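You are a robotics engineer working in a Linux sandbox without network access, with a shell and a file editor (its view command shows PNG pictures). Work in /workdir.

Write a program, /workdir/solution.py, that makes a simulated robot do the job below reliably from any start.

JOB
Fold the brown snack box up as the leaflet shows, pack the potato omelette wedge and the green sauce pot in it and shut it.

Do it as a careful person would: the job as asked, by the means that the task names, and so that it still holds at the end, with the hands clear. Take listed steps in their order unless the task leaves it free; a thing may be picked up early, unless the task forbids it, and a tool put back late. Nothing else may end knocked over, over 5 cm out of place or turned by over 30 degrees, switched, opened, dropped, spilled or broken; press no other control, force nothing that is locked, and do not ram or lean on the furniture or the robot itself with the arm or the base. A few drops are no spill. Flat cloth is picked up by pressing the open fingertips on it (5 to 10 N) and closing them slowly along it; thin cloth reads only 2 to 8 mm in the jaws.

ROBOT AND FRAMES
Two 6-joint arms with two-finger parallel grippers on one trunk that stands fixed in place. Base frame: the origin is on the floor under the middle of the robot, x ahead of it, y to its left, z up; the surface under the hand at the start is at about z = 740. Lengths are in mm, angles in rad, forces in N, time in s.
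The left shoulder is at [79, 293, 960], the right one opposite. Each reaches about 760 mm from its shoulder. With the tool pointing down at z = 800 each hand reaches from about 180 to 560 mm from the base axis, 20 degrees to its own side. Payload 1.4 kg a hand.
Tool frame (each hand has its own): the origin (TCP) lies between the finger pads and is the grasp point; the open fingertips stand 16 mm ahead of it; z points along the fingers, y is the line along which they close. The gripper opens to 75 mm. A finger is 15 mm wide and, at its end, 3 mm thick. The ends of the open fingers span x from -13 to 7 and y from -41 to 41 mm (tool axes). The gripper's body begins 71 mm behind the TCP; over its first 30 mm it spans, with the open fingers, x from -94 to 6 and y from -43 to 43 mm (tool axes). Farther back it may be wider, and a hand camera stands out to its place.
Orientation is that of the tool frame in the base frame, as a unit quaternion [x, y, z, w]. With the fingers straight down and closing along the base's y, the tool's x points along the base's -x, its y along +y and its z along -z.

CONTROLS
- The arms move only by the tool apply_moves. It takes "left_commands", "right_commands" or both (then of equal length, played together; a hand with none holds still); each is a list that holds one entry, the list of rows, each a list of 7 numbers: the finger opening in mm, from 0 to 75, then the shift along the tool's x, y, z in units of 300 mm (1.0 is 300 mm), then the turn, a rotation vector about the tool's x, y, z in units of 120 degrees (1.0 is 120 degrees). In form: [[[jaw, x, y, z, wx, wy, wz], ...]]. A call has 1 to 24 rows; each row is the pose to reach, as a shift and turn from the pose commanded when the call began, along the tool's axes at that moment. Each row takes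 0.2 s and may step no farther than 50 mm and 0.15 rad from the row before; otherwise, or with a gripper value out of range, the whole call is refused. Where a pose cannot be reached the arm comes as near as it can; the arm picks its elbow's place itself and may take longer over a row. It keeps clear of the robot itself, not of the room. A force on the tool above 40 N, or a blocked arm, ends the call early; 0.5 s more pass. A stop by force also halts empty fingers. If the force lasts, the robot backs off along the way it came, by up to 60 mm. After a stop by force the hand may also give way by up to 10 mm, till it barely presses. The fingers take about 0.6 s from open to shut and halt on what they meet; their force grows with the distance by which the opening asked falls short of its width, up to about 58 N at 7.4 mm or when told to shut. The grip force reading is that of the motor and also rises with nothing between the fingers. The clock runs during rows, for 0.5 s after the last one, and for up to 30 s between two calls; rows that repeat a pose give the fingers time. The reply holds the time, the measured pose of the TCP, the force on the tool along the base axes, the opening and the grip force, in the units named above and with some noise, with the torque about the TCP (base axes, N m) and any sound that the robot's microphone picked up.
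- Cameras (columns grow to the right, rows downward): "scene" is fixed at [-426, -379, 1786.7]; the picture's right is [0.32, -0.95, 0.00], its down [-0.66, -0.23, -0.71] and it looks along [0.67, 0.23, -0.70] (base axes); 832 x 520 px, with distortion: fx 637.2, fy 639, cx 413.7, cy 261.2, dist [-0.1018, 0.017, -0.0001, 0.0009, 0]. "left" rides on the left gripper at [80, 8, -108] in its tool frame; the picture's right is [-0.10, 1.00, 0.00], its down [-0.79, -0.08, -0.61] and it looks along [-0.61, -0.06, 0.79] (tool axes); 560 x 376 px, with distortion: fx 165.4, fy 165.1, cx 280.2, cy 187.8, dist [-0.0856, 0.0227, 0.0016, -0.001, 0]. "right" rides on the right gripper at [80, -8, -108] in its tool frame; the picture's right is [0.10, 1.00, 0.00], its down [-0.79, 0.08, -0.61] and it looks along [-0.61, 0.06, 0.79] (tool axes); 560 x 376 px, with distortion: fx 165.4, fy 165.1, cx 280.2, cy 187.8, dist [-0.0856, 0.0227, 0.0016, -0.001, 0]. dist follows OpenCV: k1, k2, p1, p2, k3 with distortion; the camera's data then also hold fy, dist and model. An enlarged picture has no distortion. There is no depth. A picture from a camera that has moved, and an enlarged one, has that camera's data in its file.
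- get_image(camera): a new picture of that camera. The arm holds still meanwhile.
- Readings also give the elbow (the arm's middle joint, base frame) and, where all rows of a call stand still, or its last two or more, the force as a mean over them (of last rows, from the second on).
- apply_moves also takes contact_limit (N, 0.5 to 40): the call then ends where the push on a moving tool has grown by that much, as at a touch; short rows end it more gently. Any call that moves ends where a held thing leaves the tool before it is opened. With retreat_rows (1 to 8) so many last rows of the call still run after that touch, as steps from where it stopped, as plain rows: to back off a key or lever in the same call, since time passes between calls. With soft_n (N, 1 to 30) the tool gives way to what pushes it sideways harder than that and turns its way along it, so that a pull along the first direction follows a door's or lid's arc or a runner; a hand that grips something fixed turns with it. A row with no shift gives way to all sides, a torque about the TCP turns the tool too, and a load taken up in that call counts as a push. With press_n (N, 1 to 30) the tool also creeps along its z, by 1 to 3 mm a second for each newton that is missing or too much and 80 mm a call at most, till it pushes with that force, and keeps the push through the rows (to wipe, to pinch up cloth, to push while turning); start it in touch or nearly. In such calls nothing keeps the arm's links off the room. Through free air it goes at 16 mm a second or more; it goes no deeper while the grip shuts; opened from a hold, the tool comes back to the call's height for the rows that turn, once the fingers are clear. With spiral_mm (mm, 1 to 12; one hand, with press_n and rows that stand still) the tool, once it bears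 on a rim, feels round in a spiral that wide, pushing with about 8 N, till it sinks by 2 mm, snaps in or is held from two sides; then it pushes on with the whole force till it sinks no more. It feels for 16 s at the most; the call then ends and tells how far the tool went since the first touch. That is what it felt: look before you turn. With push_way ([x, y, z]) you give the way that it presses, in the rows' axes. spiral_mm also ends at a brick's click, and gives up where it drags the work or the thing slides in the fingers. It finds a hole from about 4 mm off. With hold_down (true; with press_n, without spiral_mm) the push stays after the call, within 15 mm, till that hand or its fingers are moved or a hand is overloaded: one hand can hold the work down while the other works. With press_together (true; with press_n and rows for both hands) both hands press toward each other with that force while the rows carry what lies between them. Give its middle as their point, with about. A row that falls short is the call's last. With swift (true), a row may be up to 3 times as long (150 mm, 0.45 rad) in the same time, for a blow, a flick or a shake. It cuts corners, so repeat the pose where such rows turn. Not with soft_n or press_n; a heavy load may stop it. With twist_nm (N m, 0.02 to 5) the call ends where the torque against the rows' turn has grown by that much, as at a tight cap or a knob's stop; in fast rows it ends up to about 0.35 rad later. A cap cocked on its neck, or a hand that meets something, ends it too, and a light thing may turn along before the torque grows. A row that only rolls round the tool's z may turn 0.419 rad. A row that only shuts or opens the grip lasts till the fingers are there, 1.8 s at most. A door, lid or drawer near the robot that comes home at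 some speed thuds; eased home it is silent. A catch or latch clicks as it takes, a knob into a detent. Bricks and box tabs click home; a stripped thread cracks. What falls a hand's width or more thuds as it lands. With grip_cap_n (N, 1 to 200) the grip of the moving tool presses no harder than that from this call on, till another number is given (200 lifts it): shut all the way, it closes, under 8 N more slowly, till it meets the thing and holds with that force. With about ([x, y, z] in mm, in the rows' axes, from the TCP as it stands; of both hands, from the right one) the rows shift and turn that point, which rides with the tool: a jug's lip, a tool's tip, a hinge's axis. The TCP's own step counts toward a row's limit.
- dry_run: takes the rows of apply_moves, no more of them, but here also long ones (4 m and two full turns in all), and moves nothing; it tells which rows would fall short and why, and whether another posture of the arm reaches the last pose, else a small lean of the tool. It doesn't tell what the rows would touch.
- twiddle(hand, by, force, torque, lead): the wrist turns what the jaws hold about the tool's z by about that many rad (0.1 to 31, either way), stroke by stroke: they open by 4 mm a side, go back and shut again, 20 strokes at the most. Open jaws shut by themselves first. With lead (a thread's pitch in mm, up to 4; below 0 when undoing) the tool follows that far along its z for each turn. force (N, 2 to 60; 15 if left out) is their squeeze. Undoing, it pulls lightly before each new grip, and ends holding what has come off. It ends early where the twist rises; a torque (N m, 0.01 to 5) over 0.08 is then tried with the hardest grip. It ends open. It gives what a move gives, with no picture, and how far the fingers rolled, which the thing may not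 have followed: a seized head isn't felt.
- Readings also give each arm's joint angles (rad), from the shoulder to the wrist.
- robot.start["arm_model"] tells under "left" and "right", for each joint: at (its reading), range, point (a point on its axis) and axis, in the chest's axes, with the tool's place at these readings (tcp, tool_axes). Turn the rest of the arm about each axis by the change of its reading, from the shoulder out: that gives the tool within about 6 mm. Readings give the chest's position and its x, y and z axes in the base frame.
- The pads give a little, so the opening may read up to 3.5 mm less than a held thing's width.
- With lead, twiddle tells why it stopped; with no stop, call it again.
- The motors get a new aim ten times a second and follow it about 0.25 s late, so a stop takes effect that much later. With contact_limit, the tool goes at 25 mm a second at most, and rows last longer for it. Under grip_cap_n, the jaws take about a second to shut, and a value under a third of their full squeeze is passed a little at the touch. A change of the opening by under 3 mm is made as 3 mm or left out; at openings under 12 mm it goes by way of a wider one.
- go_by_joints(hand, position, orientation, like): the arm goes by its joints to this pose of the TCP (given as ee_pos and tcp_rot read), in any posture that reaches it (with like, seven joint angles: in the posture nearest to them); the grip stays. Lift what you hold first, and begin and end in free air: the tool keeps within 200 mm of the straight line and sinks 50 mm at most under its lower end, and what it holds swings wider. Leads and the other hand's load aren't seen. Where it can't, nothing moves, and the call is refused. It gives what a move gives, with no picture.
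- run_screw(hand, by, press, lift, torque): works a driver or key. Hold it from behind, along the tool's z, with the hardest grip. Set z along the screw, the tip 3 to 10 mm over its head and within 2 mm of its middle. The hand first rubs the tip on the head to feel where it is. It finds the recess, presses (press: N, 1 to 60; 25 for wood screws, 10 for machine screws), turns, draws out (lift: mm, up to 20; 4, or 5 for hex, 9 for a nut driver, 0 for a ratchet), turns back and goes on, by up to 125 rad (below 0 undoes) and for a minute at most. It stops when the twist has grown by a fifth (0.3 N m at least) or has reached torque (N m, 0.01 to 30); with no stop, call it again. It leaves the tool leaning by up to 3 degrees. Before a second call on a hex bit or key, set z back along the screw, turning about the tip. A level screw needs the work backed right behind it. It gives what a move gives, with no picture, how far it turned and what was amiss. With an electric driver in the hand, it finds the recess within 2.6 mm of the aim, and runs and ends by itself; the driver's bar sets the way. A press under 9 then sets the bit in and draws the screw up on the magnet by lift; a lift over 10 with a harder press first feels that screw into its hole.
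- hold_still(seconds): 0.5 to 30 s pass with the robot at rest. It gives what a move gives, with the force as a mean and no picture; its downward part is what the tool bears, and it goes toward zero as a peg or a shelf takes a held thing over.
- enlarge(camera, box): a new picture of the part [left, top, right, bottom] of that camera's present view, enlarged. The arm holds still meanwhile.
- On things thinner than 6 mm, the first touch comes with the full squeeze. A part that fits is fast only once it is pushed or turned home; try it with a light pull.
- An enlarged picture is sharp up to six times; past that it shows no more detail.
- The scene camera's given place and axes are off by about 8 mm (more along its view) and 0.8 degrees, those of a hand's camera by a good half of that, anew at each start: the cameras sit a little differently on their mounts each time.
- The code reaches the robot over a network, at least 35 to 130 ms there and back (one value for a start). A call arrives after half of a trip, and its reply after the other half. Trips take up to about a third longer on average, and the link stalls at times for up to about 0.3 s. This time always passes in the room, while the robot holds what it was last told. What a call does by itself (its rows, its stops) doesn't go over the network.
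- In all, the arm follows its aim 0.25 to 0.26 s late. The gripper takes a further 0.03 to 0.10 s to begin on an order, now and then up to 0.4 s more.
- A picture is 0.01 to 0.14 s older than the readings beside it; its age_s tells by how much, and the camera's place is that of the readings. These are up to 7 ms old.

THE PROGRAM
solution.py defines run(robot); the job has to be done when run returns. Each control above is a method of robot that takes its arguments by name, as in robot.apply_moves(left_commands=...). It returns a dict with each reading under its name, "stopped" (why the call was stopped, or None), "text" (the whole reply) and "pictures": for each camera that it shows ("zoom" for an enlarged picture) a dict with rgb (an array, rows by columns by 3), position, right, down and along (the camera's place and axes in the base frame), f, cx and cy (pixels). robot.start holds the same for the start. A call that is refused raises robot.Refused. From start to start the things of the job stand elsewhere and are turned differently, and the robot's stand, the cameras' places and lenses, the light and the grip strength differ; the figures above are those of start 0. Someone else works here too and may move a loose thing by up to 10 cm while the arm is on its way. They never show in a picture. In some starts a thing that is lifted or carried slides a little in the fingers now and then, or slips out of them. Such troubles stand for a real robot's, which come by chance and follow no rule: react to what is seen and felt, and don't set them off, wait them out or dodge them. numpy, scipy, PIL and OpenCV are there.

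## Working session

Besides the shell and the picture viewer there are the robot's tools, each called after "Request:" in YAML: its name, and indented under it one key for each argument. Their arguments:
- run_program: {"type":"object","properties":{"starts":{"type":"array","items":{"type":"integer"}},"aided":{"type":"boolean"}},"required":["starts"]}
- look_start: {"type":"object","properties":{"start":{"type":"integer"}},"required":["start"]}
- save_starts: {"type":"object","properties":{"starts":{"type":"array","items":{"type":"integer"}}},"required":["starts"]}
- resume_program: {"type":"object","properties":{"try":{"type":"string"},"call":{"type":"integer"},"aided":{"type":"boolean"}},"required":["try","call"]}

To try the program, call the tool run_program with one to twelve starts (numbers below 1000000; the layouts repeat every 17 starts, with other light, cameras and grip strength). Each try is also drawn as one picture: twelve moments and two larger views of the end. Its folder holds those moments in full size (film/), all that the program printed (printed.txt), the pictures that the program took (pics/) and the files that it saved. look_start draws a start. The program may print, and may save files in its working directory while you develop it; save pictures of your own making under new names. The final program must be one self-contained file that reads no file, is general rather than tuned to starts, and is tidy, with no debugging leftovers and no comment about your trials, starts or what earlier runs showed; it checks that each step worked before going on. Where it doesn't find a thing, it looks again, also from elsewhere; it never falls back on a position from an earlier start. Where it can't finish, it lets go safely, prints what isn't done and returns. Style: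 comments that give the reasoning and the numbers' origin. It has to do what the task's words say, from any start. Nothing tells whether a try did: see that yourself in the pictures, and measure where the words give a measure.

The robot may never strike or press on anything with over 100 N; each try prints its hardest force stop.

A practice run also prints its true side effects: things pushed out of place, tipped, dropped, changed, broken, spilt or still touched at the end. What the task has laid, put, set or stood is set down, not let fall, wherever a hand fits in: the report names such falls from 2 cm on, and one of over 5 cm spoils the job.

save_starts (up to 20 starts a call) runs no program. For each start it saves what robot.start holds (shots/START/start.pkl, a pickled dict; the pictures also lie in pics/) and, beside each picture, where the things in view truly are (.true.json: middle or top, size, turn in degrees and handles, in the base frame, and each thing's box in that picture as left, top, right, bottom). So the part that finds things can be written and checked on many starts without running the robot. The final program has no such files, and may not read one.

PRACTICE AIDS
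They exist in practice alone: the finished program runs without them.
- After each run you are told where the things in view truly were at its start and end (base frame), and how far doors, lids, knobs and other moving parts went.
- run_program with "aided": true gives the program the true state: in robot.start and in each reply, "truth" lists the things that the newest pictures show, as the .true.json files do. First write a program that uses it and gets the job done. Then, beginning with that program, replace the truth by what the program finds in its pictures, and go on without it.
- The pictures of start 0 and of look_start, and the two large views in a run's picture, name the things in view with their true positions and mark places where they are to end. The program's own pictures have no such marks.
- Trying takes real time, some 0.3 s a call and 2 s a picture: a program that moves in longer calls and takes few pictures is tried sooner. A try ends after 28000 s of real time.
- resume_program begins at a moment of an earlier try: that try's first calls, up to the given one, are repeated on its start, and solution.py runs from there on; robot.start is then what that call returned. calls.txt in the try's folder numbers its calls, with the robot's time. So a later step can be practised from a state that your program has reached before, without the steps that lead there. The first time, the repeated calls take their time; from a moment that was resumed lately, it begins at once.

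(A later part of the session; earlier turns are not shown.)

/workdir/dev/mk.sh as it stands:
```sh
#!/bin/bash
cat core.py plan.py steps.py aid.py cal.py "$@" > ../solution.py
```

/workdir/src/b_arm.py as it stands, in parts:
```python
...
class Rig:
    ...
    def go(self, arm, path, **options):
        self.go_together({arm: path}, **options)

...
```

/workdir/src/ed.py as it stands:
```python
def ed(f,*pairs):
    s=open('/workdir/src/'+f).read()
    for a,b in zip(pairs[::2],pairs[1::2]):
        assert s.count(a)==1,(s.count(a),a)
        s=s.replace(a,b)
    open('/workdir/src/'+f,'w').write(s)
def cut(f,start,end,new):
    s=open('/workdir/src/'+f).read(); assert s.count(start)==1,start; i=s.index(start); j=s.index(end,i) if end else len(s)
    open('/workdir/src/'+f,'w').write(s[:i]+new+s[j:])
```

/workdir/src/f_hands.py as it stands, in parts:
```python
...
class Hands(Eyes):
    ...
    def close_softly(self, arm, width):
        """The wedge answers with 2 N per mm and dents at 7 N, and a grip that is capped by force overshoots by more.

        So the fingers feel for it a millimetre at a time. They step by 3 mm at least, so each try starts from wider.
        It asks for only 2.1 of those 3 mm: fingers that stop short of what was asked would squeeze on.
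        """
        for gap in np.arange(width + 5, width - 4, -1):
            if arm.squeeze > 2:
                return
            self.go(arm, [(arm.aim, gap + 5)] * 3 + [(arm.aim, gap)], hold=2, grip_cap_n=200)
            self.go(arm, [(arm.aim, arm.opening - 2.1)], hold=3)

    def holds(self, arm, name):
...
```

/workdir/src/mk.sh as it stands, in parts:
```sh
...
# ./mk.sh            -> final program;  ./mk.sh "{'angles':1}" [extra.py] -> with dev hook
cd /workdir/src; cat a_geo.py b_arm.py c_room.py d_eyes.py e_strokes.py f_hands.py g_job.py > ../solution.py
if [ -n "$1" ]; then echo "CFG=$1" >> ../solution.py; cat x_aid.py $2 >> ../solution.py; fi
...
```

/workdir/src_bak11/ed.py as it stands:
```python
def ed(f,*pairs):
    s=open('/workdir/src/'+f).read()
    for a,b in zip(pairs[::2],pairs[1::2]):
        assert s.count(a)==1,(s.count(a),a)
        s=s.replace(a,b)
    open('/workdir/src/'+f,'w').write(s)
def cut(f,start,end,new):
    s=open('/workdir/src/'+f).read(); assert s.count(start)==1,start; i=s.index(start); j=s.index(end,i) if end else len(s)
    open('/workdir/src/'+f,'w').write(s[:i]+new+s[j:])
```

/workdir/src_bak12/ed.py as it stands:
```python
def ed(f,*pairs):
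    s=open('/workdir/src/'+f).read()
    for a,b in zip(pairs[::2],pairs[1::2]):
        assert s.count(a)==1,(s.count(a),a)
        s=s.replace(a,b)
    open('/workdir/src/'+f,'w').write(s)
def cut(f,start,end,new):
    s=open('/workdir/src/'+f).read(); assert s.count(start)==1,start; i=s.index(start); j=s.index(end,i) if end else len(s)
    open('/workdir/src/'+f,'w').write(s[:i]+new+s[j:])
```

```bash
cd /workdir; for r in 20 98 87 38 85; do echo "## $r"; cat runs/078_start$r/grips.txt; echo; grep "  ! " runs/078_start$r/log.txt | cut -c1-70 | head -8; done
```

```text
## 20
4.0:45.6/2.2>2.1z13t2 5.5:45.0/3.0>3.1z14t2 4.0:45.3/2.2>1.6z19t1 5.5:44.3/4.8>3.8z22t1 9.0:40.6/1.9>2.1z18t4 9.0:40.0/3.0>3.3z21t1 9.0:40.3/2.3>2.6z26t0 9.0:40.3/1.6>1.6z22t1 9.0:40.6/2.2>1.6z19t1 9.0:40.3/2.0>1.9z17t1 9.0:40.6/1.2>1.6z17t1 9.0:40.3/2.8>2.3z18t0 9.0:40.9/2.2>1.4z19t1 9.0:40.6/1.7>2.0z12t1 9.0:40.0/3.3>2.9z18t1 9.0:40.3/2.0>2.0z15t1 9.0:40.6/2.0>2.5z14t1 9.0:40.6/1.8>2.4z17t1 9.0:40.6/1.3>1.4z18t1 9.0:40.3/1.9>2.0z20t1 9.0:40.6/2.0>2.1z18t2 9.0:40.3/1.9>1.8z19t1 9.0:40.3/2.3>2.2z18t1 9.0:40.3/2.0>1.7z17t1 
   ! 90 stopped in row 4 (left hand): the held thing left the tool; th
   ! 121 stopped in row 3 (left hand): the held thing left the tool; t
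## 98
4.0:45.7/3.6>3.0z24t0 4.0:45.7/2.8>2.9z26t1 4.0:45.6/3.2>3.0z23t0 4.0:45.4/4.1>4.1z29t1 4.0:45.6/2.3>2.8z28t0 3.0:45.8/2.1>2.2z23t0 4.0:45.6/2.5>1.9z21t0 4.0:45.4/2.3>2.5z23t0 4.0:45.8/2.1>1.8z22t0 4.0:45.7/2.7>2.5z21t0 4.0:45.6/2.5>3.1z27t0 3.0:46.1/2.2>2.3z29t1 4.0:45.6/2.6>2.9z25t0 4.5:45.4/4.4>3.7z21t0 4.0:45.8/2.3>1.4z25t1 4.0:45.6/2.6>2.5z23t1 4.0:45.4/2.4>2.5z26t1 4.0:45.8/2.2>1.8z32t1 4.0:45.5/2.4>2.6z19t1 4.0:45.1/3.7>3.5z30t1 4.0:45.5/2.4>2.5z25t0 4.0:45.4/2.1>2.2z23t0 4.0:45.7/2.1>1.7z25t0 4.0:45.5/2.8>3.2z28t4 
   ! 262 stopped in row 3 (left hand): the held thing left the tool; t
## 87
4.0:45.6/2.5>1.9z14t1 4.0:45.2/2.3>2.5z15t1 4.0:45.7/2.1>1.1z16t4 4.0:45.4/2.1>2.0z19t1 4.5:45.2/3.5>3.7z16t1 4.0:45.6/2.2>1.2z15t2 4.0:45.2/2.4>2.1z12t1 5.5:44.5/4.8>4.8z13t1 4.0:45.4/2.4>2.5z13t1 5.5:44.7/4.7>4.8z18t1 4.0:45.4/2.8>2.3z22t0 4.5:45.1/3.3>2.8z12t2 4.0:45.6/2.4>1.5z17t2 5.0:45.1/3.3>3.4z16t1 5.0:45.1/3.2>2.3z16t1 5.5:44.5/4.6>5.1z15t1 5.5:44.9/4.6>4.5z13t2 4.0:45.7/2.6>1.6z17t5 4.0:45.4/3.0>2.5z10t2 4.0:45.1/3.7>2.9z15t1 4.0:45.6/2.1>2.2z19t2 4.0:45.1/3.2>2.7z14t1 5.5:44.5/4.7>5.0z17t1 4.0:45.4/2.8>2.3z15t1 
   ! 133 stopped in row 4 (left hand): the held thing left the tool; t
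   ! 178 stopped in row 4 (left hand): the held thing left the tool; t
   ! 212 stopped in row 3 (left hand): the held thing left the tool; t
   ! 241 stopped in row 3 (left hand): the held thing left the tool; t
   ! 307 stopped in row 3 (left hand): the held thing left the tool; t
   ! 327 stopped in row 3 (left hand): the held thing left the tool; t
   ! 417 stopped in row 3 (left hand): the held thing left the tool; t
## 38
4.0:45.6/2.2>1.6z11t1 4.0:45.1/2.9>2.9z13t1 5.0:43.7/6.8>6.2z15t1 4.0:45.4/2.4>1.9z12t3 4.0:45.6/2.1>1.8z14t4 4.0:45.4/2.7>2.8z16t1 5.0:43.7/6.5>6.5z17t1 4.0:45.4/2.4>2.0z17t1 5.0:43.7/6.8>6.3z14t1 4.0:45.4/2.9>2.3z16t2 4.0:45.1/2.8>3.0z13t2 4.0:45.6/2.1>1.4z14t6 5.0:43.7/6.0>6.2z16t1 4.0:45.4/2.3>1.8z12t1 4.0:45.8/2.2>1.5z8t7 4.0:45.4/2.3>2.1z11t3 5.0:43.7/6.5>6.3z15t1 4.0:45.4/2.5>1.4z18t0 4.0:45.1/3.5>2.8z15t1 5.0:45.1/3.2>2.0z16t1 5.0:43.7/6.9>7.3z16t1 5.0:44.9/2.7>3.1z15t1 4.0:45.6/2.1>1.6z12t9 4.0:45.4/3.2>2.0z11t2 
## 85
4.0:45.8/3.2>2.6z4t0 4.0:45.8/2.9>2.4z3t5 4.0:45.4/2.5>2.0z3t0 5.5:44.4/4.2>4.2z3t0 4.0:45.8/3.7L 4.0:45.6/2.8>2.0z16t1 4.0:45.1/3.1>3.1z7t1 4.0:45.4/2.3>2.3z3t5 3.0:46.3/2.2>2.0z12t1 4.0:44.6/6.6>6.2z10t1 4.0:45.6/2.8>1.8z6t11 4.0:45.1/2.1>1.9z8t8 4.0:44.9/6.0>6.6z9t1 3.0:46.6/2.2>1.8z12t1 3.0:46.1/2.7>1.1z4t0 4.0:45.4/2.6>2.0z12t1 3.0:46.1/3.9>3.0z8t2 4.5:45.6/4.7>4.6z11t1 3.0:46.3/2.4>1.0z2t3 5.5:44.4/4.6>4.7z11t1 
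   ! 105 stopped in row 3 (right hand): the arm was blocked (hand on s
   ! 140 stopped in row 6 (right hand): the arm was blocked (hand on s
   ! 218 stopped in row 2 (right hand): the held thing left the tool; 
   ! 238 stopped in row 5 (right hand): the force on the tool passed i
   ! 417 stopped in row 2 (right hand): the held thing left the tool; 
   ! 446 stopped in row 3 (right hand): the held thing left the tool; 
```

```bash
cd /workdir/src; python - <<'E'
from ed import *
ed('f_hands.py','''        for gap in np.arange(width + 5, width - 4, -1):
            if arm.squeeze > 2:
                return
            self.go(arm, [(arm.aim, gap + 5)] * 3 + [(arm.aim, gap)], hold=2, grip_cap_n=200)
            self.go(arm, [(arm.aim, arm.opening - 2.1)], hold=3)
''','''        gap = width + 5
        for _ in range(12):
            if arm.squeeze > 1.8:
                return
            self.go(arm, [(arm.aim, gap + 5)] * 3 + [(arm.aim, gap)], hold=2, grip_cap_n=200)
            gap = arm.opening
            self.go(arm, [(arm.aim, gap - 2.1)], hold=3)
            gap -= .6 if arm.squeeze > 1 else 1
''')
E
cd ..; ./lg 078_start85 88 108 170 | grep -v close_softly; ./lg 078_start85 128 142 170| grep -v close_softly;  ./lg 078_start85 228 240 170| grep -v close_softly; grep -n "^== \|plan" runs/073_start85/log.txt | cut -c1-60 | head -5
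```

```text
 88 wedge 0.46 [749.5 57.5 -147 ] (array([696., 28., 752]), -152)
 89 take_up r [190 203 4] err [-3 -5 -5] jaw 74 | [408 -17 -41]
 90 take_up r [191 205 4] err [-2 -3 -4] jaw 53.0/0.5 | [408 -17 -41]
 101 take_up r [188 197 11] err [-4 -11 -20] jaw 45.1/3.0 | [408 -17 -41]
 102 take_up r [184 204 17] err [-8 -5 -13] jaw 45.1/3.1 | [408 -17 -41]
 104 take_up r [193 205 9] err [0 -4 1] jaw 45.1/3.7 | [408 -17 -41]
 ! 105 stopped in row 3 (right hand): the arm was blocked (hand on something outside); the commanded pose is now the measured one
 RECOVER
 106 let_go r [192 204 4] err [-0 0 -0] jaw 62 | [408 -17 -41]
 107 let_go r [196 203 4] err [3 -1 -0] jaw 75 | [408 -17 -41]
 108 withdraw r [148 163 50] err [-1 -4 -11] jaw 75 | [408 -17 -41]
 128 take_up r [195 202 37] err [-1 -2 -6] jaw 75 | [408 -17 -41]
 129 wedge 0.79 [692 20.5 -150 ] (array([698., 23., 752]), -149)
 130 take_up r [198 210 13] err [-2 -0 5] jaw 75 | [408 -17 -41]
 131 take_up r [197 206 5] err [-2 -4 -3] jaw 53 | [408 -17 -41]
 ! 140 stopped in row 6 (right hand): the arm was blocked (hand on something outside); the commanded pose is now the measured one
 RECOVER
 141 let_go r [198 204 4] err [1 0 4] jaw 48 | [408 -17 -41]
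 142 let_go r [197 207 4] err [1 3 4] jaw 63 | [408 -17 -41]
 228 take_up r [198 195 5] err [0 -1 -3] jaw 55 | [408 -17 -41]
 237 take_up r [193 192 16] err [-4 -5 -14] jaw 45.8/2.7 | [408 -17 -41]
 ! 238 stopped in row 5 (right hand): the force on the tool passed its limit at 40 N (the readings are from after the stop); the commanded pose is now the measured one
 239 take_up r [198 197 5] err [0 1 -4] jaw 63 | [408 -17 -41]
 240 take_up r [198 196 5] err [0 -1 -3] jaw 54 | [408 -17 -41]
1:== 0 t0 prepare |  | true 
24:== 62 t120 lift wall+ |  | true 
38:  plan right room 15 cpu 1 z[-0.  0. -1.]x[ 0. -1. -0.]
46:== 90 t196 fold wall+ | wall+=7 | true wall+=8
47:  plan right room 15 cpu 0 z[ 0.   0.4 -0.9]x[-1.  0.  0.
```

View /workdir/runs/078_start85/film.png

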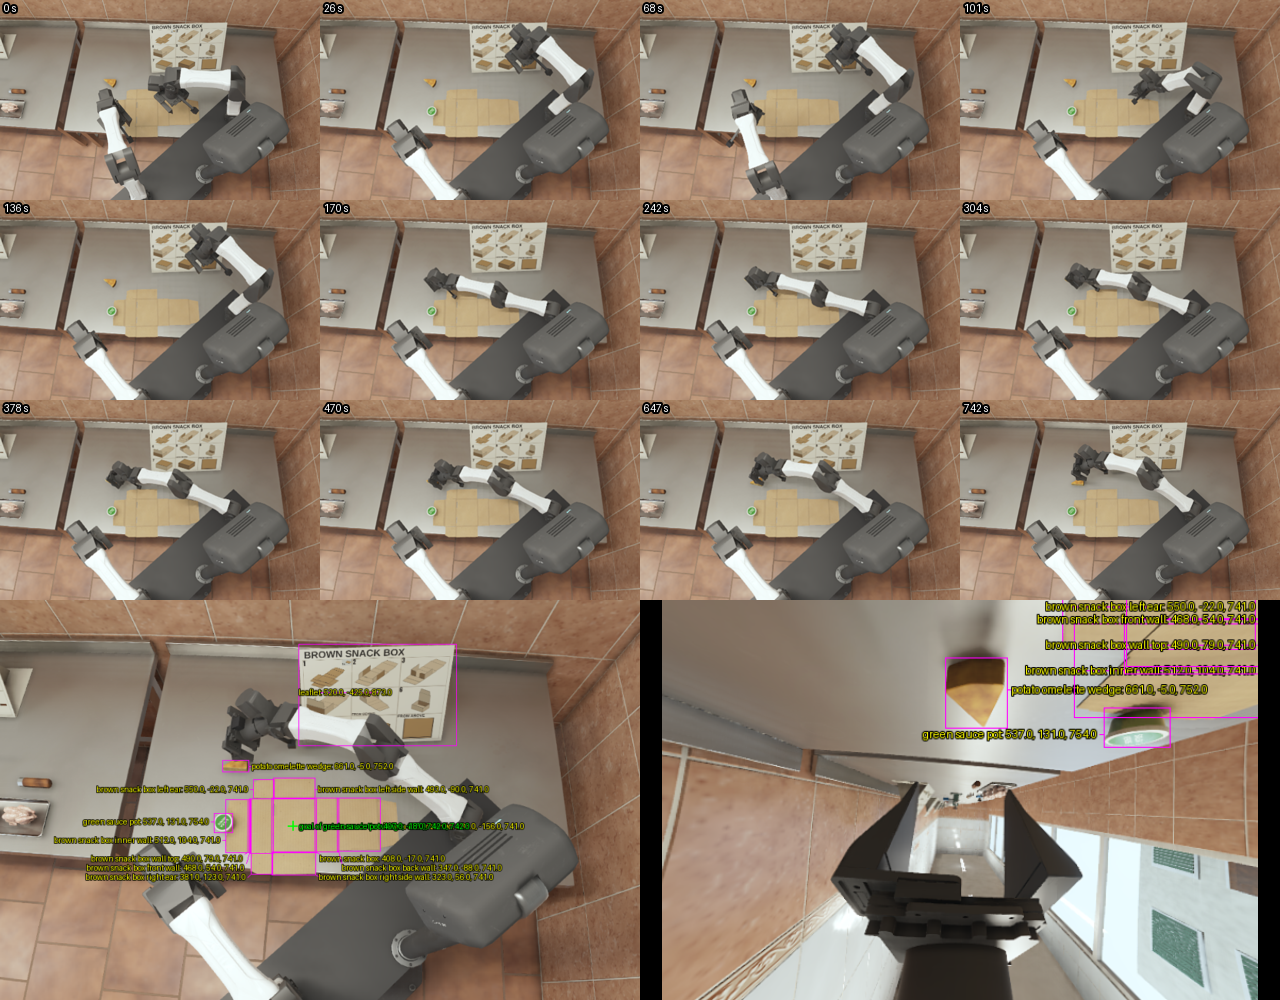

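```bash
cd /workdir/src; ls; cat mk.sh; wc -l *.py
```

```text
a_geo.py
b_arm.py
c_room.py
d1.txt
d2.txt
d_eyes.py
data40.py
dry.py
e_strokes.py
ed.py
ev.py
f_hands.py
fit40.pkl
g_job.py
gr.py
lay40.pkl
ld.py
lifts.py
mk.sh
show40.py
sim.py
t.py
t2.py
t3.py
v.py
vt.py
vw.py
x_aid.py
x_data.py
x_drag.py
x_fix.py
x_flap.py
x_pinch.py
x_shy.py
x_sweep.py
x_wedge.py
x_wedge2.py
x_wedge3.py
x_wedge4.py
x_wedge5.py
#!/bin/bash
# ./mk.sh            -> final program;  ./mk.sh "{'angles':1}" [extra.py] -> with dev hook
cd /workdir/src; cat a_geo.py b_arm.py c_room.py d_eyes.py e_strokes.py f_hands.py g_job.py > ../solution.py
if [ -n "$1" ]; then echo "CFG=$1" >> ../solution.py; cat x_aid.py $2 >> ../solution.py; fi
python -c "compile(open('../solution.py').read(),'s','exec')"
   197 a_geo.py
   241 b_arm.py
   244 c_room.py
   414 d_eyes.py
    14 data40.py
    54 dry.py
   349 e_strokes.py
     9 ed.py
    11 ev.py
   426 f_hands.py
   454 g_job.py
    10 gr.py
    25 ld.py
    11 lifts.py
     7 show40.py
    26 sim.py
    14 t.py
    20 t2.py
    11 t3.py
    13 v.py
    13 vt.py
    16 vw.py
    84 x_aid.py
    31 x_data.py
    21 x_drag.py
     3 x_fix.py
    16 x_flap.py
    21 x_pinch.py
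    20 x_shy.py
    12 x_sweep.py
    11 x_wedge.py
    30 x_wedge2.py
    33 x_wedge3.py
    31 x_wedge4.py
    36 x_wedge5.py
  2928 total
077: all dents coincide with 'held thing left the tool' during closing (asked opening < measured). Asking -2.2 (made as -3) = no shortfall: 0/126 dents. -> staircase of such steps (feel_for).
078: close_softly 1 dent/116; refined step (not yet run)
```

```bash
cd /workdir/src; cat f_hands.py
```

```text
# ------------------------------------------------------------------ looking, placing and carrying

# Where both arms reach the box most freely: x, y and yaw; and how far from there counts as one unit.
EASY_PLACE, EASY_RANGE = np.array([394, -63, -20]), np.array([45, 60, 22])
OVERLOOKS = (), (.45, 0, 1.3, 1.2), (.75, .1, 1.3, 1.48)  # postures, as for raised, that show the whole table
WIDTH = {'pot': 52, 'wedge': 46}  # between the pads


class Hands(Eyes):
    """What all the steps share: looks, presses, and making room."""

    def __init__(self, robot):
        super().__init__(robot)
        self.overview = []  # the last pictures of the whole table
        self.latched = self.pressed_home = False  # the front wall's tabs, and the lid
        self.packed = set()
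        self.unsure = {}  # the creases that a step has begun on, with the range in which each may now be

    def in_base(self, path):
        waypoints = [w if isinstance(w, tuple) else (w,) for w in path]
        return [(self.box @ w[0], *w[1:2], *(self.box[:3, :3] @ push for push in w[2:])) for w in waypoints]

    def move(self, arm, path, **options):
        """As go, for a path in the box frame."""
        self.go(arm, self.in_base(path), **options)

    def tips_in_box(self, arm):
        return apply(inv(self.box), arm.tips()[:3, 3])

    def survey(self):
        """Three pictures of the table from each hand, taken from above the leaflet's top."""
        self.overview = []
        for arm in self.arms:
            self.go_home(arm)
        for arm in self.arms:
            for joints in OVERLOOKS:
                self.travel(arm, self.raised(arm, *joints), 75)
                self.overview.append(self.snap(arm))
            self.go_home(arm)

    def seek(self, name):
        """Find a thing in the overview; failing that, in new pictures from nearer and from farther out."""
        if self.find_thing(name, self.overview, (520, 100), 340) > FOUND:
            return
        self.survey()
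        views = list(self.overview)
        for arm in self.arms:
            for joints in ((-.4, .3, 1.1, 1.1), (.1, .5, .8, 1.3), (.5, .5, .8, 1.3)):
                self.travel(arm, self.raised(arm, *joints), 75)
                views.append(self.snap(arm))
            self.go_home(arm)
        for some in [views] + [[view] for view in views]:
            if self.find_thing(name, some, (520, 100), 420) > FOUND:
                return
        raise Setback(f'the {name} is not to be seen')

    def calibrate(self, arm, count=9):
        """Picture the flat blank from postures that differ as much as can be: this shows the arm's errors."""
        chance, weights = np.random.default_rng(0), [2, 1, 1, 1.5, 1.5, 1]
        T = pose(apply(self.box, chance.uniform([-150, -170, 85], [150, 170, 170], (2000, 3))), ANY[chance.integers(len(ANY), size=2000)])
        eye, (q, spare, _) = (T @ CAMERA)[:, :3, 3], arm.posture(T)
        target = eye + T[:, :3, 2] * ((TABLE - eye[:, 2]) / T[:, 2, 2])[:, None]
        good = (spare > 20) & (self.free_room(arm, T, 0) > 35) & (norm(target - self.box[:3, 3]) < 130)
        T, q, chosen = T[good], q[good] * weights, []
        while len(chosen) < min(count, len(q)):
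            chosen.append(np.argmax(norm(q[:, None] - np.r_[q[chosen], [q.mean(0)]]).min(1)))
        while chosen:
            nearest = chosen.pop(np.argmin(abs(q[chosen] - arm.q * weights).max(1)))
            self.travel(arm, T[nearest], 0)
            self.follow([self.snap(arm)], 0)
        self.go_home(arm)

    def viewpoints(self, arm, target, count):
        """Reachable poses all round a point in the box frame that have it in the free part of the picture."""
        chance = np.random.default_rng(0)
        R = ANY[chance.integers(len(ANY), size=1500)]
        # The fingers hide the picture's lower middle, so the point may lie up to 50 degrees to either side of them.
        rays = unit(np.c_[chance.uniform([-.55, -1.2], [-.12, 1.2], (len(R), 2)), np.ones(len(R))])
        eyes = target - (R @ rays[..., None])[..., 0] * chance.uniform(190, 330, (len(R), 1))
        T = pose(eyes - R @ CAMERA[:3, 3], R)
        T = T[(T[:, 2, 3] > 40) & (arm.posture(self.box @ T)[1] > 15)]
        room = np.minimum(self.room(arm, self.box @ T, 0), box_room(T, 0, self.angles))
        return self.box @ T[room > 28][:count]

    def inspect(self, ranges, count=2, arm=None):
        """Measure the creases named in ranges, whose angles may be anywhere from low to high.

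        The pictures are taken from where the outline tells most about them. Only the given arm moves, if any is.
        """
        names, views, options = list(ranges), [], []
        target = np.mean([corners.mean(0) for name, corners in zip(NAMES, panel_corners(self.angles)) if name in ranges], 0)
        for seer in [arm] if arm else self.arms:
            T = self.viewpoints(seer, target, 50)
            for T in T[self.from_other(seer, T, 0) > 15] if arm else T:
                options.append((seer, T, self.telling(seer.view.moved(T), names)))
        known = np.eye(len(names)) / 8 ** 2
        while options and len(views) < count:
            seer, T, told = options.pop(np.argmax([
                np.linalg.slogdet(known + told)[1] / len(names) - .12 * abs(seer.posture(T)[0] - seer.q).max() for seer, T, told in options]))
            known = known + told
            if not arm:
                self.go_home(self.other(seer))
            self.travel(seer, T, 0)
            views.append(self.snap(seer))
            options = [option for option in options if norm((option[1] @ CAMERA - T @ CAMERA)[:3, 3]) > 90]
        self.measure(views, ranges)
        self.unsure = {}

    def measure(self, views, ranges):
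        # Back wall and lid make up for each other, so neither can be found alone.
        pair = {name: ranges[name] for name in OPEN if name in ranges}
        before, fits = (self.state(), self.spread), []
        for attempt in range(3):
            # A box that has shifted misleads the search. So a poor fit is repeated from where the box is found
            # with the angles that were expected, and from where the last fit put it.
            box = self.box
            self.set_state(before[0].copy())
            self.spread = before[1].copy()
            if attempt == 1:
                self.follow(views, 4)
                box = self.box
                self.set_state(before[0].copy())
                self.spread = before[1].copy()
            self.box = box
            for group in [pair] * bool(pair) + [{name: span} for name, span in ranges.items() if name not in pair]:
                self.scan(views, group)
            self.doubt(ANGLE_PART, [min(8, np.ptp(ranges[name]) / 5) if name in ranges else .5 for name in CREASES])
            fits.append((*self.follow(views), self.state(), self.spread))
            if fits[-1][0] > .8 * fits[-1][1]:
                break
        agree, sought, x, self.spread = max(fits, key=lambda fit: 1.6 * fit[0] - .6 * fit[1])
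        self.set_state(x)
        self.expect(**{name: np.clip(self.angles[name], low - 2, high + 2) for name, (low, high) in ranges.items()})
        return agree, sought

    def approach(self, arm, T, jaw):
        """Come to a stroke's first pose and look again, since the box may have been moved meanwhile."""
        before = self.box
        self.travel(arm, self.box @ T, jaw)
        agree, sought = self.follow([self.snap(arm)])
        if np.greater(distance(before, self.box), (14, .08)).any() or agree < .3 * sought - 10:
            raise Setback('the box is not where it was')

    def press(self, arm, path, jaw, force):
        self.approach(arm, path[0], jaw)
        T = path[1]
        # The last millimetres and the first newtons come slowly: a fingertip that lands at 30 mm/s strikes with 40 N.
        pushes = [(T, jaw, -push * UP) for push in (1, 2, 3, *np.linspace(4.5, force, 6))]
        self.move(arm, [shift(T, z * UP) for z in (20, 10, 7, 5, 3, 1.5, 0)] + pushes)
        # Under this push the arm bends, so that its readings put the fingertips up to 8 mm too low.
        if not -14 < self.tips_in_box(arm)[2] - T[2, 3] < 7:
            raise Setback(f'the {arm.name} fingertips did not come down on the card')

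    def let_up(self, arm):
        self.go(arm, [arm.aim, shift(arm.aim, 8 * UP)], hold=0)
        self.withdraw(arm)

    def grip_wall(self, arm, path):
        self.approach(arm, path[0], 32)
        self.move(arm, [path[2], (path[2], 0)], hold=5, grip_cap_n=25)
        if arm.opening > 12 or self.tips_in_box(arm)[2] > 52:
            raise Setback('the wall is not between the fingers')

    def let_go(self, arm, jaw=30):
        self.go(arm, [arm.aim], hold=0)
        self.go(arm, [(arm.aim, jaw)], hold=3, grip_cap_n=200)
        self.withdraw(arm)

    def best_plan(self, box, demand, **options):
        """A demand lists alternatives, each the arguments of plan; either arm may take the lead."""
        return max((self.plan(arm, box, *choice, **options) for choice in demand for arm in self.arms),
                   key=lambda plan: plan.merit)

    def arrange(self, *demands):
        """Bring the box to where all the demands can be met, clear things away, and plan the first demand."""
        for moves in range(5):
            goal, _ = self.placement(demands, content=moves > 0 or not self.handles())
            stays = goal is self.box
            self.clear_way(goal, demands[0], 12 if stays or self.handles() else 28)  # a sliding blank may turn a little
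            if stays:
                break
            self.drag(goal)
        plan = self.best_plan(self.box, demands[0], ignore=self.packed)
        if plan.room < -8:
            raise Setback('there is no room for the hands')
        if len(plan.paths) == 1:
            self.go_home(self.other(plan.arm))
        return plan

    def clear_way(self, goal, demand, margin):
        """Park the things that the box would meet on its way to the goal, or the hands when it is there."""
        on_the_way = [between(self.box, goal, part) for part in np.linspace(0, 1, 6)]
        for name in sorted(set(self.things) - self.packed):
            footprint = apply(self.things[name], FOOTPRINT[name])
            without, beside = (self.best_plan(goal, demand, ignore=set(self.things) - there, effort=1).room
                               for there in (set(), {name}))
            if self.from_card(footprint, on_the_way).min() < margin or beside < min(without, 6) - 3:
                self.park(name, on_the_way)

    def handles(self):
        """The walls by which the box can be towed."""
        return [name for name in ('wall+', 'wall-') if 75 < self.angles[name] < 110] + ['front'] * self.latched

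    def from_card(self, points, boxes):
        """The least distance of points from any panel, with the box at any of these poses."""
        return np.min([panel_distance(name, box @ frame, points)
                       for box in boxes for name, frame in panel_frames(self.angles).items()], 0)

    def box_fits(self, boxes):
        """The room that the box has at these poses: off the leaflet and the beam, with its weight on the table."""
        points = apply(boxes, folded(panel_frames(self.angles), EDGE_PANEL[::6], np.c_[EDGES[::6, 2:4], 0 * EDGES[::6, 0]]))
        weight = apply(boxes, [(x, y, 0) for x in (-70, 70) for y in (-55, 55)] + [(0, -150, 0)])
        return np.minimum(np.minimum(self.leaflet_distance(points) - 18, beam_distance(points) - 10).min(-1),
                          self.inside_edge(weight).min(-1))

    def judge(self, box, first, *later):
        """The merit and the room of demands with the box at that pose, things aside. For later ones it can still be moved."""
        plans = [self.best_plan(box, first, ignore=self.things, effort=1)]
        if plans[0].room < -25:
            return -999, plans[0].room
        plans += [self.best_plan(box, demand, ignore=self.things, effort=1) for demand in later]
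        worst = 0 if self.handles() else -30
        return plans[0].merit + sum(max(plan.merit, worst) for plan in plans[1:]), min(plan.room for plan in plans)

    def placement(self, demands, content):
        """Where the box should lie, with its merit: where it is if that will do, else as near to the easy place as it may."""
        now = flat(self.box)
        score, room = self.judge(self.box, *demands)
        remote = norm((now - EASY_PLACE) / EASY_RANGE)
        best, enough = (self.box, score - 2 * remote, room), 0
        if room >= 6 and (content or remote < 2.5):
            return best[:2]
        # With no wall to hold it by, the blank can be shifted but not turned.
        yaws = EASY_PLACE[2] + np.arange(-84, 85, 12) if self.handles() else now[2:]
        places = np.array([(*(EASY_PLACE[:2] + (x, y)), yaw) for x in range(-100, 200, 25) for y in range(-210, 240, 30) for yaw in yaws])
        poses = [np.array([on_table(*place) for place in now + (places - now) * part]) for part in (1, .75, .5, .25)]
        # The way there need be no clearer than where the box lies now.
        good = (self.box_fits(poses[0]) > 0) & (np.min([self.box_fits(T) for T in poses[1:]], 0) > min(self.box_fits(self.box), 0) - 3)
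        cost = 2 * norm((places - EASY_PLACE) / EASY_RANGE) + (.5 if self.handles() else 3) * norm((places - now) / EASY_RANGE) + 4
        for k in np.flatnonzero(good)[np.argsort(cost[good])][:260]:
            score, room = self.judge(poses[0][k], *demands)
            if score - cost[k] > best[1]:
                best = poses[0][k], score - cost[k], room
            enough += best[2] >= 6
            if enough > 10:
                break
        return best[:2]

    def drag(self, goal):
        """Move the box toward a pose: by a wall if one stands, else under the open fingertips."""
        kinds = [(wall_handles(name, self.angles), True) for name in self.handles()]
        kinds += [(slides(self.angles), False)] * (not self.latched)
        options = []
        for part, (strokes, firm), arm in itertools.product((1, .5, .25), kinds, self.arms):
            end = between(self.box, goal if firm else pose(goal[:3, 3], self.box[:3, :3]), part)
            T = np.array([between(self.box, end, k) for k in (0, .33, .67, 1)])[:, None, None] @ strokes.T
            q, spare, _ = arm.posture(T)
            room = np.minimum(spare, self.room(arm, T, strokes.jaw, self.packed)).min((0, 2)) - 12 * (not firm)
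            if not firm:
                room = np.minimum(room, self.inside_edge(hand_points(COARSE[[0, 4]], T, 70)).min((0, 2, 3)) - 25)
            room = np.where(abs(np.diff(q, axis=0)).max((0, 2, 3)) > 2, -99, np.minimum(room, strokes.room))
            score = merit(room) - strokes.cost + 20 * part + 25 * firm - 99 * (room < -6)
            options.append((score.max(), arm, strokes.T[score.argmax()], end, firm))
        score, arm, path, end, firm = max(options, key=lambda option: option[0])
        if score < -50:
            raise Setback('no hand can move the box')
        self.go_home(self.other(arm))
        (self.tow if firm else self.slide)(arm, path, end)

    def tow(self, arm, path, end):
        self.grip_wall(arm, path)
        start, grip = self.box, inv(self.box) @ arm.tips()
        self.go(arm, [end @ inv(self.box) @ arm.aim], step=12, twist=.05, hold=3)
        self.box = on_table(*flat(arm.tips() @ inv(grip)))
        self.doubt(BOX_PART, [4, 4, 2])
        self.things.update({name: self.box @ inv(start) @ self.things[name] for name in self.packed})
        self.let_go(arm)
        self.follow([self.snap(arm)])

    def slide(self, arm, path, end):
        self.press(arm, path, 70, 15)
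        way, grip = end[:3, 3] - self.box[:3, 3], inv(self.box) @ arm.tips()
        # The soft arm is led by the table's friction, about a third of the push.
        push = 5 * unit(way) - 15 * UP
        self.go(arm, [(arm.aim, 70, push), (shift(arm.aim, way), 70, push)], step=10, hold=2)
        self.box = on_table(*flat(arm.tips() @ inv(grip)))
        self.doubt(BOX_PART, [15, 15, 6])
        arm.aim = shift(arm.aim, (arm.tips() - arm.aim)[:3, 3] * [1, 1, 0])
        self.go(arm, [(arm.aim, 70, -10 * UP)], hold=0)
        self.let_up(arm)
        near = self.snap(arm)
        self.travel(arm, self.raised(arm, *OVERLOOKS[1]), 75)
        self.follow([near, self.snap(arm)])

    def park(self, name, boxes):
        """Set a thing aside, on this table and well clear of the box at all these poses."""
        grid = table_grid((520, 100), 240, 12)
        floor = cv2.dilate(agreement(self.overview, by_colour(like_floor), grid), np.ones((9, 9), 'u1'))
        spots = grid[floor < .3]
        clear = [self.from_card(spots, boxes + [on_table(*EASY_PLACE)]), 1.5 * self.inside_edge(spots), self.leaflet_distance(spots)]
        clear += [norm(spots - place[:3, 3]) - 10 for other, place in self.things.items() if other != name]
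        cost = .05 * norm(spots - [430, 170, TABLE]) - .25 * np.minimum(np.min(clear, 0), 115)
        cost[np.min(clear, 0) < 55] = np.inf
        best = []
        while len(best) < 16 and cost.min() < np.inf:
            best.append((cost.min(), spots[cost.argmin()]))
            cost[norm(spots - best[-1][1]) < 45] = np.inf
        places = np.array([inv(self.box) @ on_table(*spot[:2], yaw) for _, spot in best for yaw in range(0, 360, 45)])
        if not best or not self.carry(name, places, np.repeat([cost for cost, _ in best], 8)):
            self.rake(name)

    def rake(self, name):
        """Draw a thing that no hand can grasp toward a shoulder."""
        place, options = self.things[name], []
        for arm, length, angle in itertools.product(self.arms, (70, 35), range(-60, 61, 15)):
            way = length * turn(z=angle) @ unit((arm.points[0] - place[:3, 3]) * [1, 1, 0])
            track = place[:3, 3] + np.outer([.5, 1], way)
            clear = [self.from_card(track, [self.box]), self.leaflet_distance(track)]
            clear += [norm(track - T[:3, 3]) - 35 for other, T in self.things.items() if other != name]
            if np.min(clear) > 45:
                strokes = rakes(name, inv(self.box) @ place, way @ self.box[:3, :3], self.angles)
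                (k, *_), (room, *_), (score, *_) = self.rate(arm, strokes, self.box, (name,))
                options.append((score + .2 * length * cosd(angle), room, arm, strokes.T[k], way))
        _, room, arm, path, way = max(options, key=lambda option: option[0], default=(0, -99, None, None, None))
        if room < -5:
            raise Setback(f'no hand can reach the {name}')
        self.go_home(self.other(arm))
        self.travel(arm, self.box @ path[0], 0)
        self.check_thing(name, arm)
        path = shift(self.box @ path, self.things[name][:3, 3] - place[:3, 3])
        # A push of 1 N keeps the fingers down behind it, and leaves no dent.
        push = .7 * unit(way) - UP
        self.go(arm, [shift(path[1], 15 * UP), path[1], (path[1], 0, push), (path[2], 0, push), path[2], path[3]], step=8)
        self.find_thing(name, [self.snap(arm)], place[:3, 3] + way / 2, 120)
        raise Setback(f'the {name} had to be drawn nearer first')

    def check_thing(self, name, arm, close=False):
        """It may have been moved while the arm was on its way. From close by, a finger or glare may hide part of it."""
        place = self.things[name]
        if self.find_thing(name, [self.snap(arm)], place[:3, 3], 120, place[2, 3] - TABLE) < 2 * FOUND and close:
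            self.things[name] = place
        if name not in self.things or np.greater(distance(place, self.things[name]), (14, .25)).any():
            raise Setback(f'the {name} is not where it was')

    def carry(self, name, places, cost):
        """Take a thing to the best of these places in the box frame; False where no hand can."""
        def descents(T, jaw, **options):
            return Strokes([shift(T, z * UP) for z in np.linspace(0, height, 4)], jaw, [self.angles] * 4, **options)

        width, (G, effort) = WIDTH[name], grasps(name)
        height = 100 if self.angles['wall+'] > 20 else 50
        takes, options = descents(inv(self.box) @ self.things[name] @ G, min(width + 28, 75), cost=effort, tags=G), []
        for arm in self.arms:
            index, room, score = self.rate(arm, takes, self.box, (name,))
            grips = np.array([takes.tags[k] for k in index[room > -3]]).reshape(-1, 4, 4)
            if len(grips):
                puts = descents((places @ grips[:, None]).reshape(-1, 4, 4), width + 10,
                                cost=(cost - score[room > -3, None]).ravel(), tags=list(np.ndindex(len(grips), len(places))))
                (k, *_), (room, *_), (score, *_) = self.rate(arm, puts, self.box, (name,))
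                if room > -3:
                    options.append((score, arm, grips[puts.tags[k][0]], places[puts.tags[k][1]]))
        if not options:
            return False
        _, arm, grip, place = max(options, key=lambda option: option[0])
        self.go_home(self.other(arm))
        self.take_up(arm, name, grip, height)
        self.travel(arm, shift(self.box @ place @ grip, height * UP), pace=.5)
        self.set_down(arm, name, place, grip)
        return True

    def take_up(self, arm, name, grip, height):
        width, place = WIDTH[name], self.things[name]
        self.travel(arm, shift(place @ grip, max(height, 70) * UP), min(width + 28, 75))
        for hover in (34, 0):
            self.check_thing(name, arm, close=not hover)
            self.go(arm, [shift(self.things[name] @ grip, hover * UP)], step=12)
        self.go(arm, [(arm.aim, width + 8)], hold=5, grip_cap_n=2)
        if name == 'wedge':
            self.close_softly(arm, width)
        else:
            self.go(arm, [(arm.aim, width - 10)], hold=6, grip_cap_n=7.5)
        if not self.holds(arm, name):
            raise Setback(f'the {name} is not between the fingers')
        self.load = arm, name, arm.aim
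        del self.things[name]
        # A grip that will not hold should show it while the thing is still low.
        self.go(arm, [shift(arm.aim, 16 * UP)], step=4, hold=4)
        self.go(arm, [shift(self.load[2], height * UP)], step=12)

    def close_softly(self, arm, width):
        """The wedge answers with 2 N per mm and dents at 7 N, and a grip that is capped by force overshoots by more.

        So the fingers feel for it a millimetre at a time. They step by 3 mm at least, so each try starts from wider.
        It asks for only 2.1 of those 3 mm: fingers that stop short of what was asked would squeeze on.
        """
        gap = width + 5
        for _ in range(12):
            if arm.squeeze > 1.8:
                return
            self.go(arm, [(arm.aim, gap + 5)] * 3 + [(arm.aim, gap)], hold=2, grip_cap_n=200)
            gap = arm.opening
            self.go(arm, [(arm.aim, gap - 2.1)], hold=3)
            gap -= .6 if arm.squeeze > 1 else 1

    def holds(self, arm, name):
        """Empty fingers at rest read 0.2 N at most."""
        return arm.squeeze > .6 and abs(arm.opening - WIDTH[name]) < 8

    def set_down(self, arm, name, place, grip):
        before = self.box
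        self.follow([self.snap(arm)])
        if np.greater(distance(before, self.box), (14, .08)).any() or not self.holds(arm, name):
            raise Setback(f'the box or the {name} is not where it was')
        self.move(arm, [shift(place @ grip, 20 * UP)], step=15, hold=0)
        self.move(arm, [shift(place @ grip, -UP)], step=5, hold=2)
        self.release_load(arm)
        self.things[name] = self.box @ place
        if name == 'pot':  # it is round, and find_thing gives it no turn either
            self.things[name] = pose(self.things[name][:3, 3])

    def release_load(self, arm):
        arm.jaw = arm.opening + 10
        self.go(arm, [arm.aim], hold=3, grip_cap_n=200)
        self.load = None
        self.go(arm, [shift(arm.aim, 100 * UP)], step=15)
```

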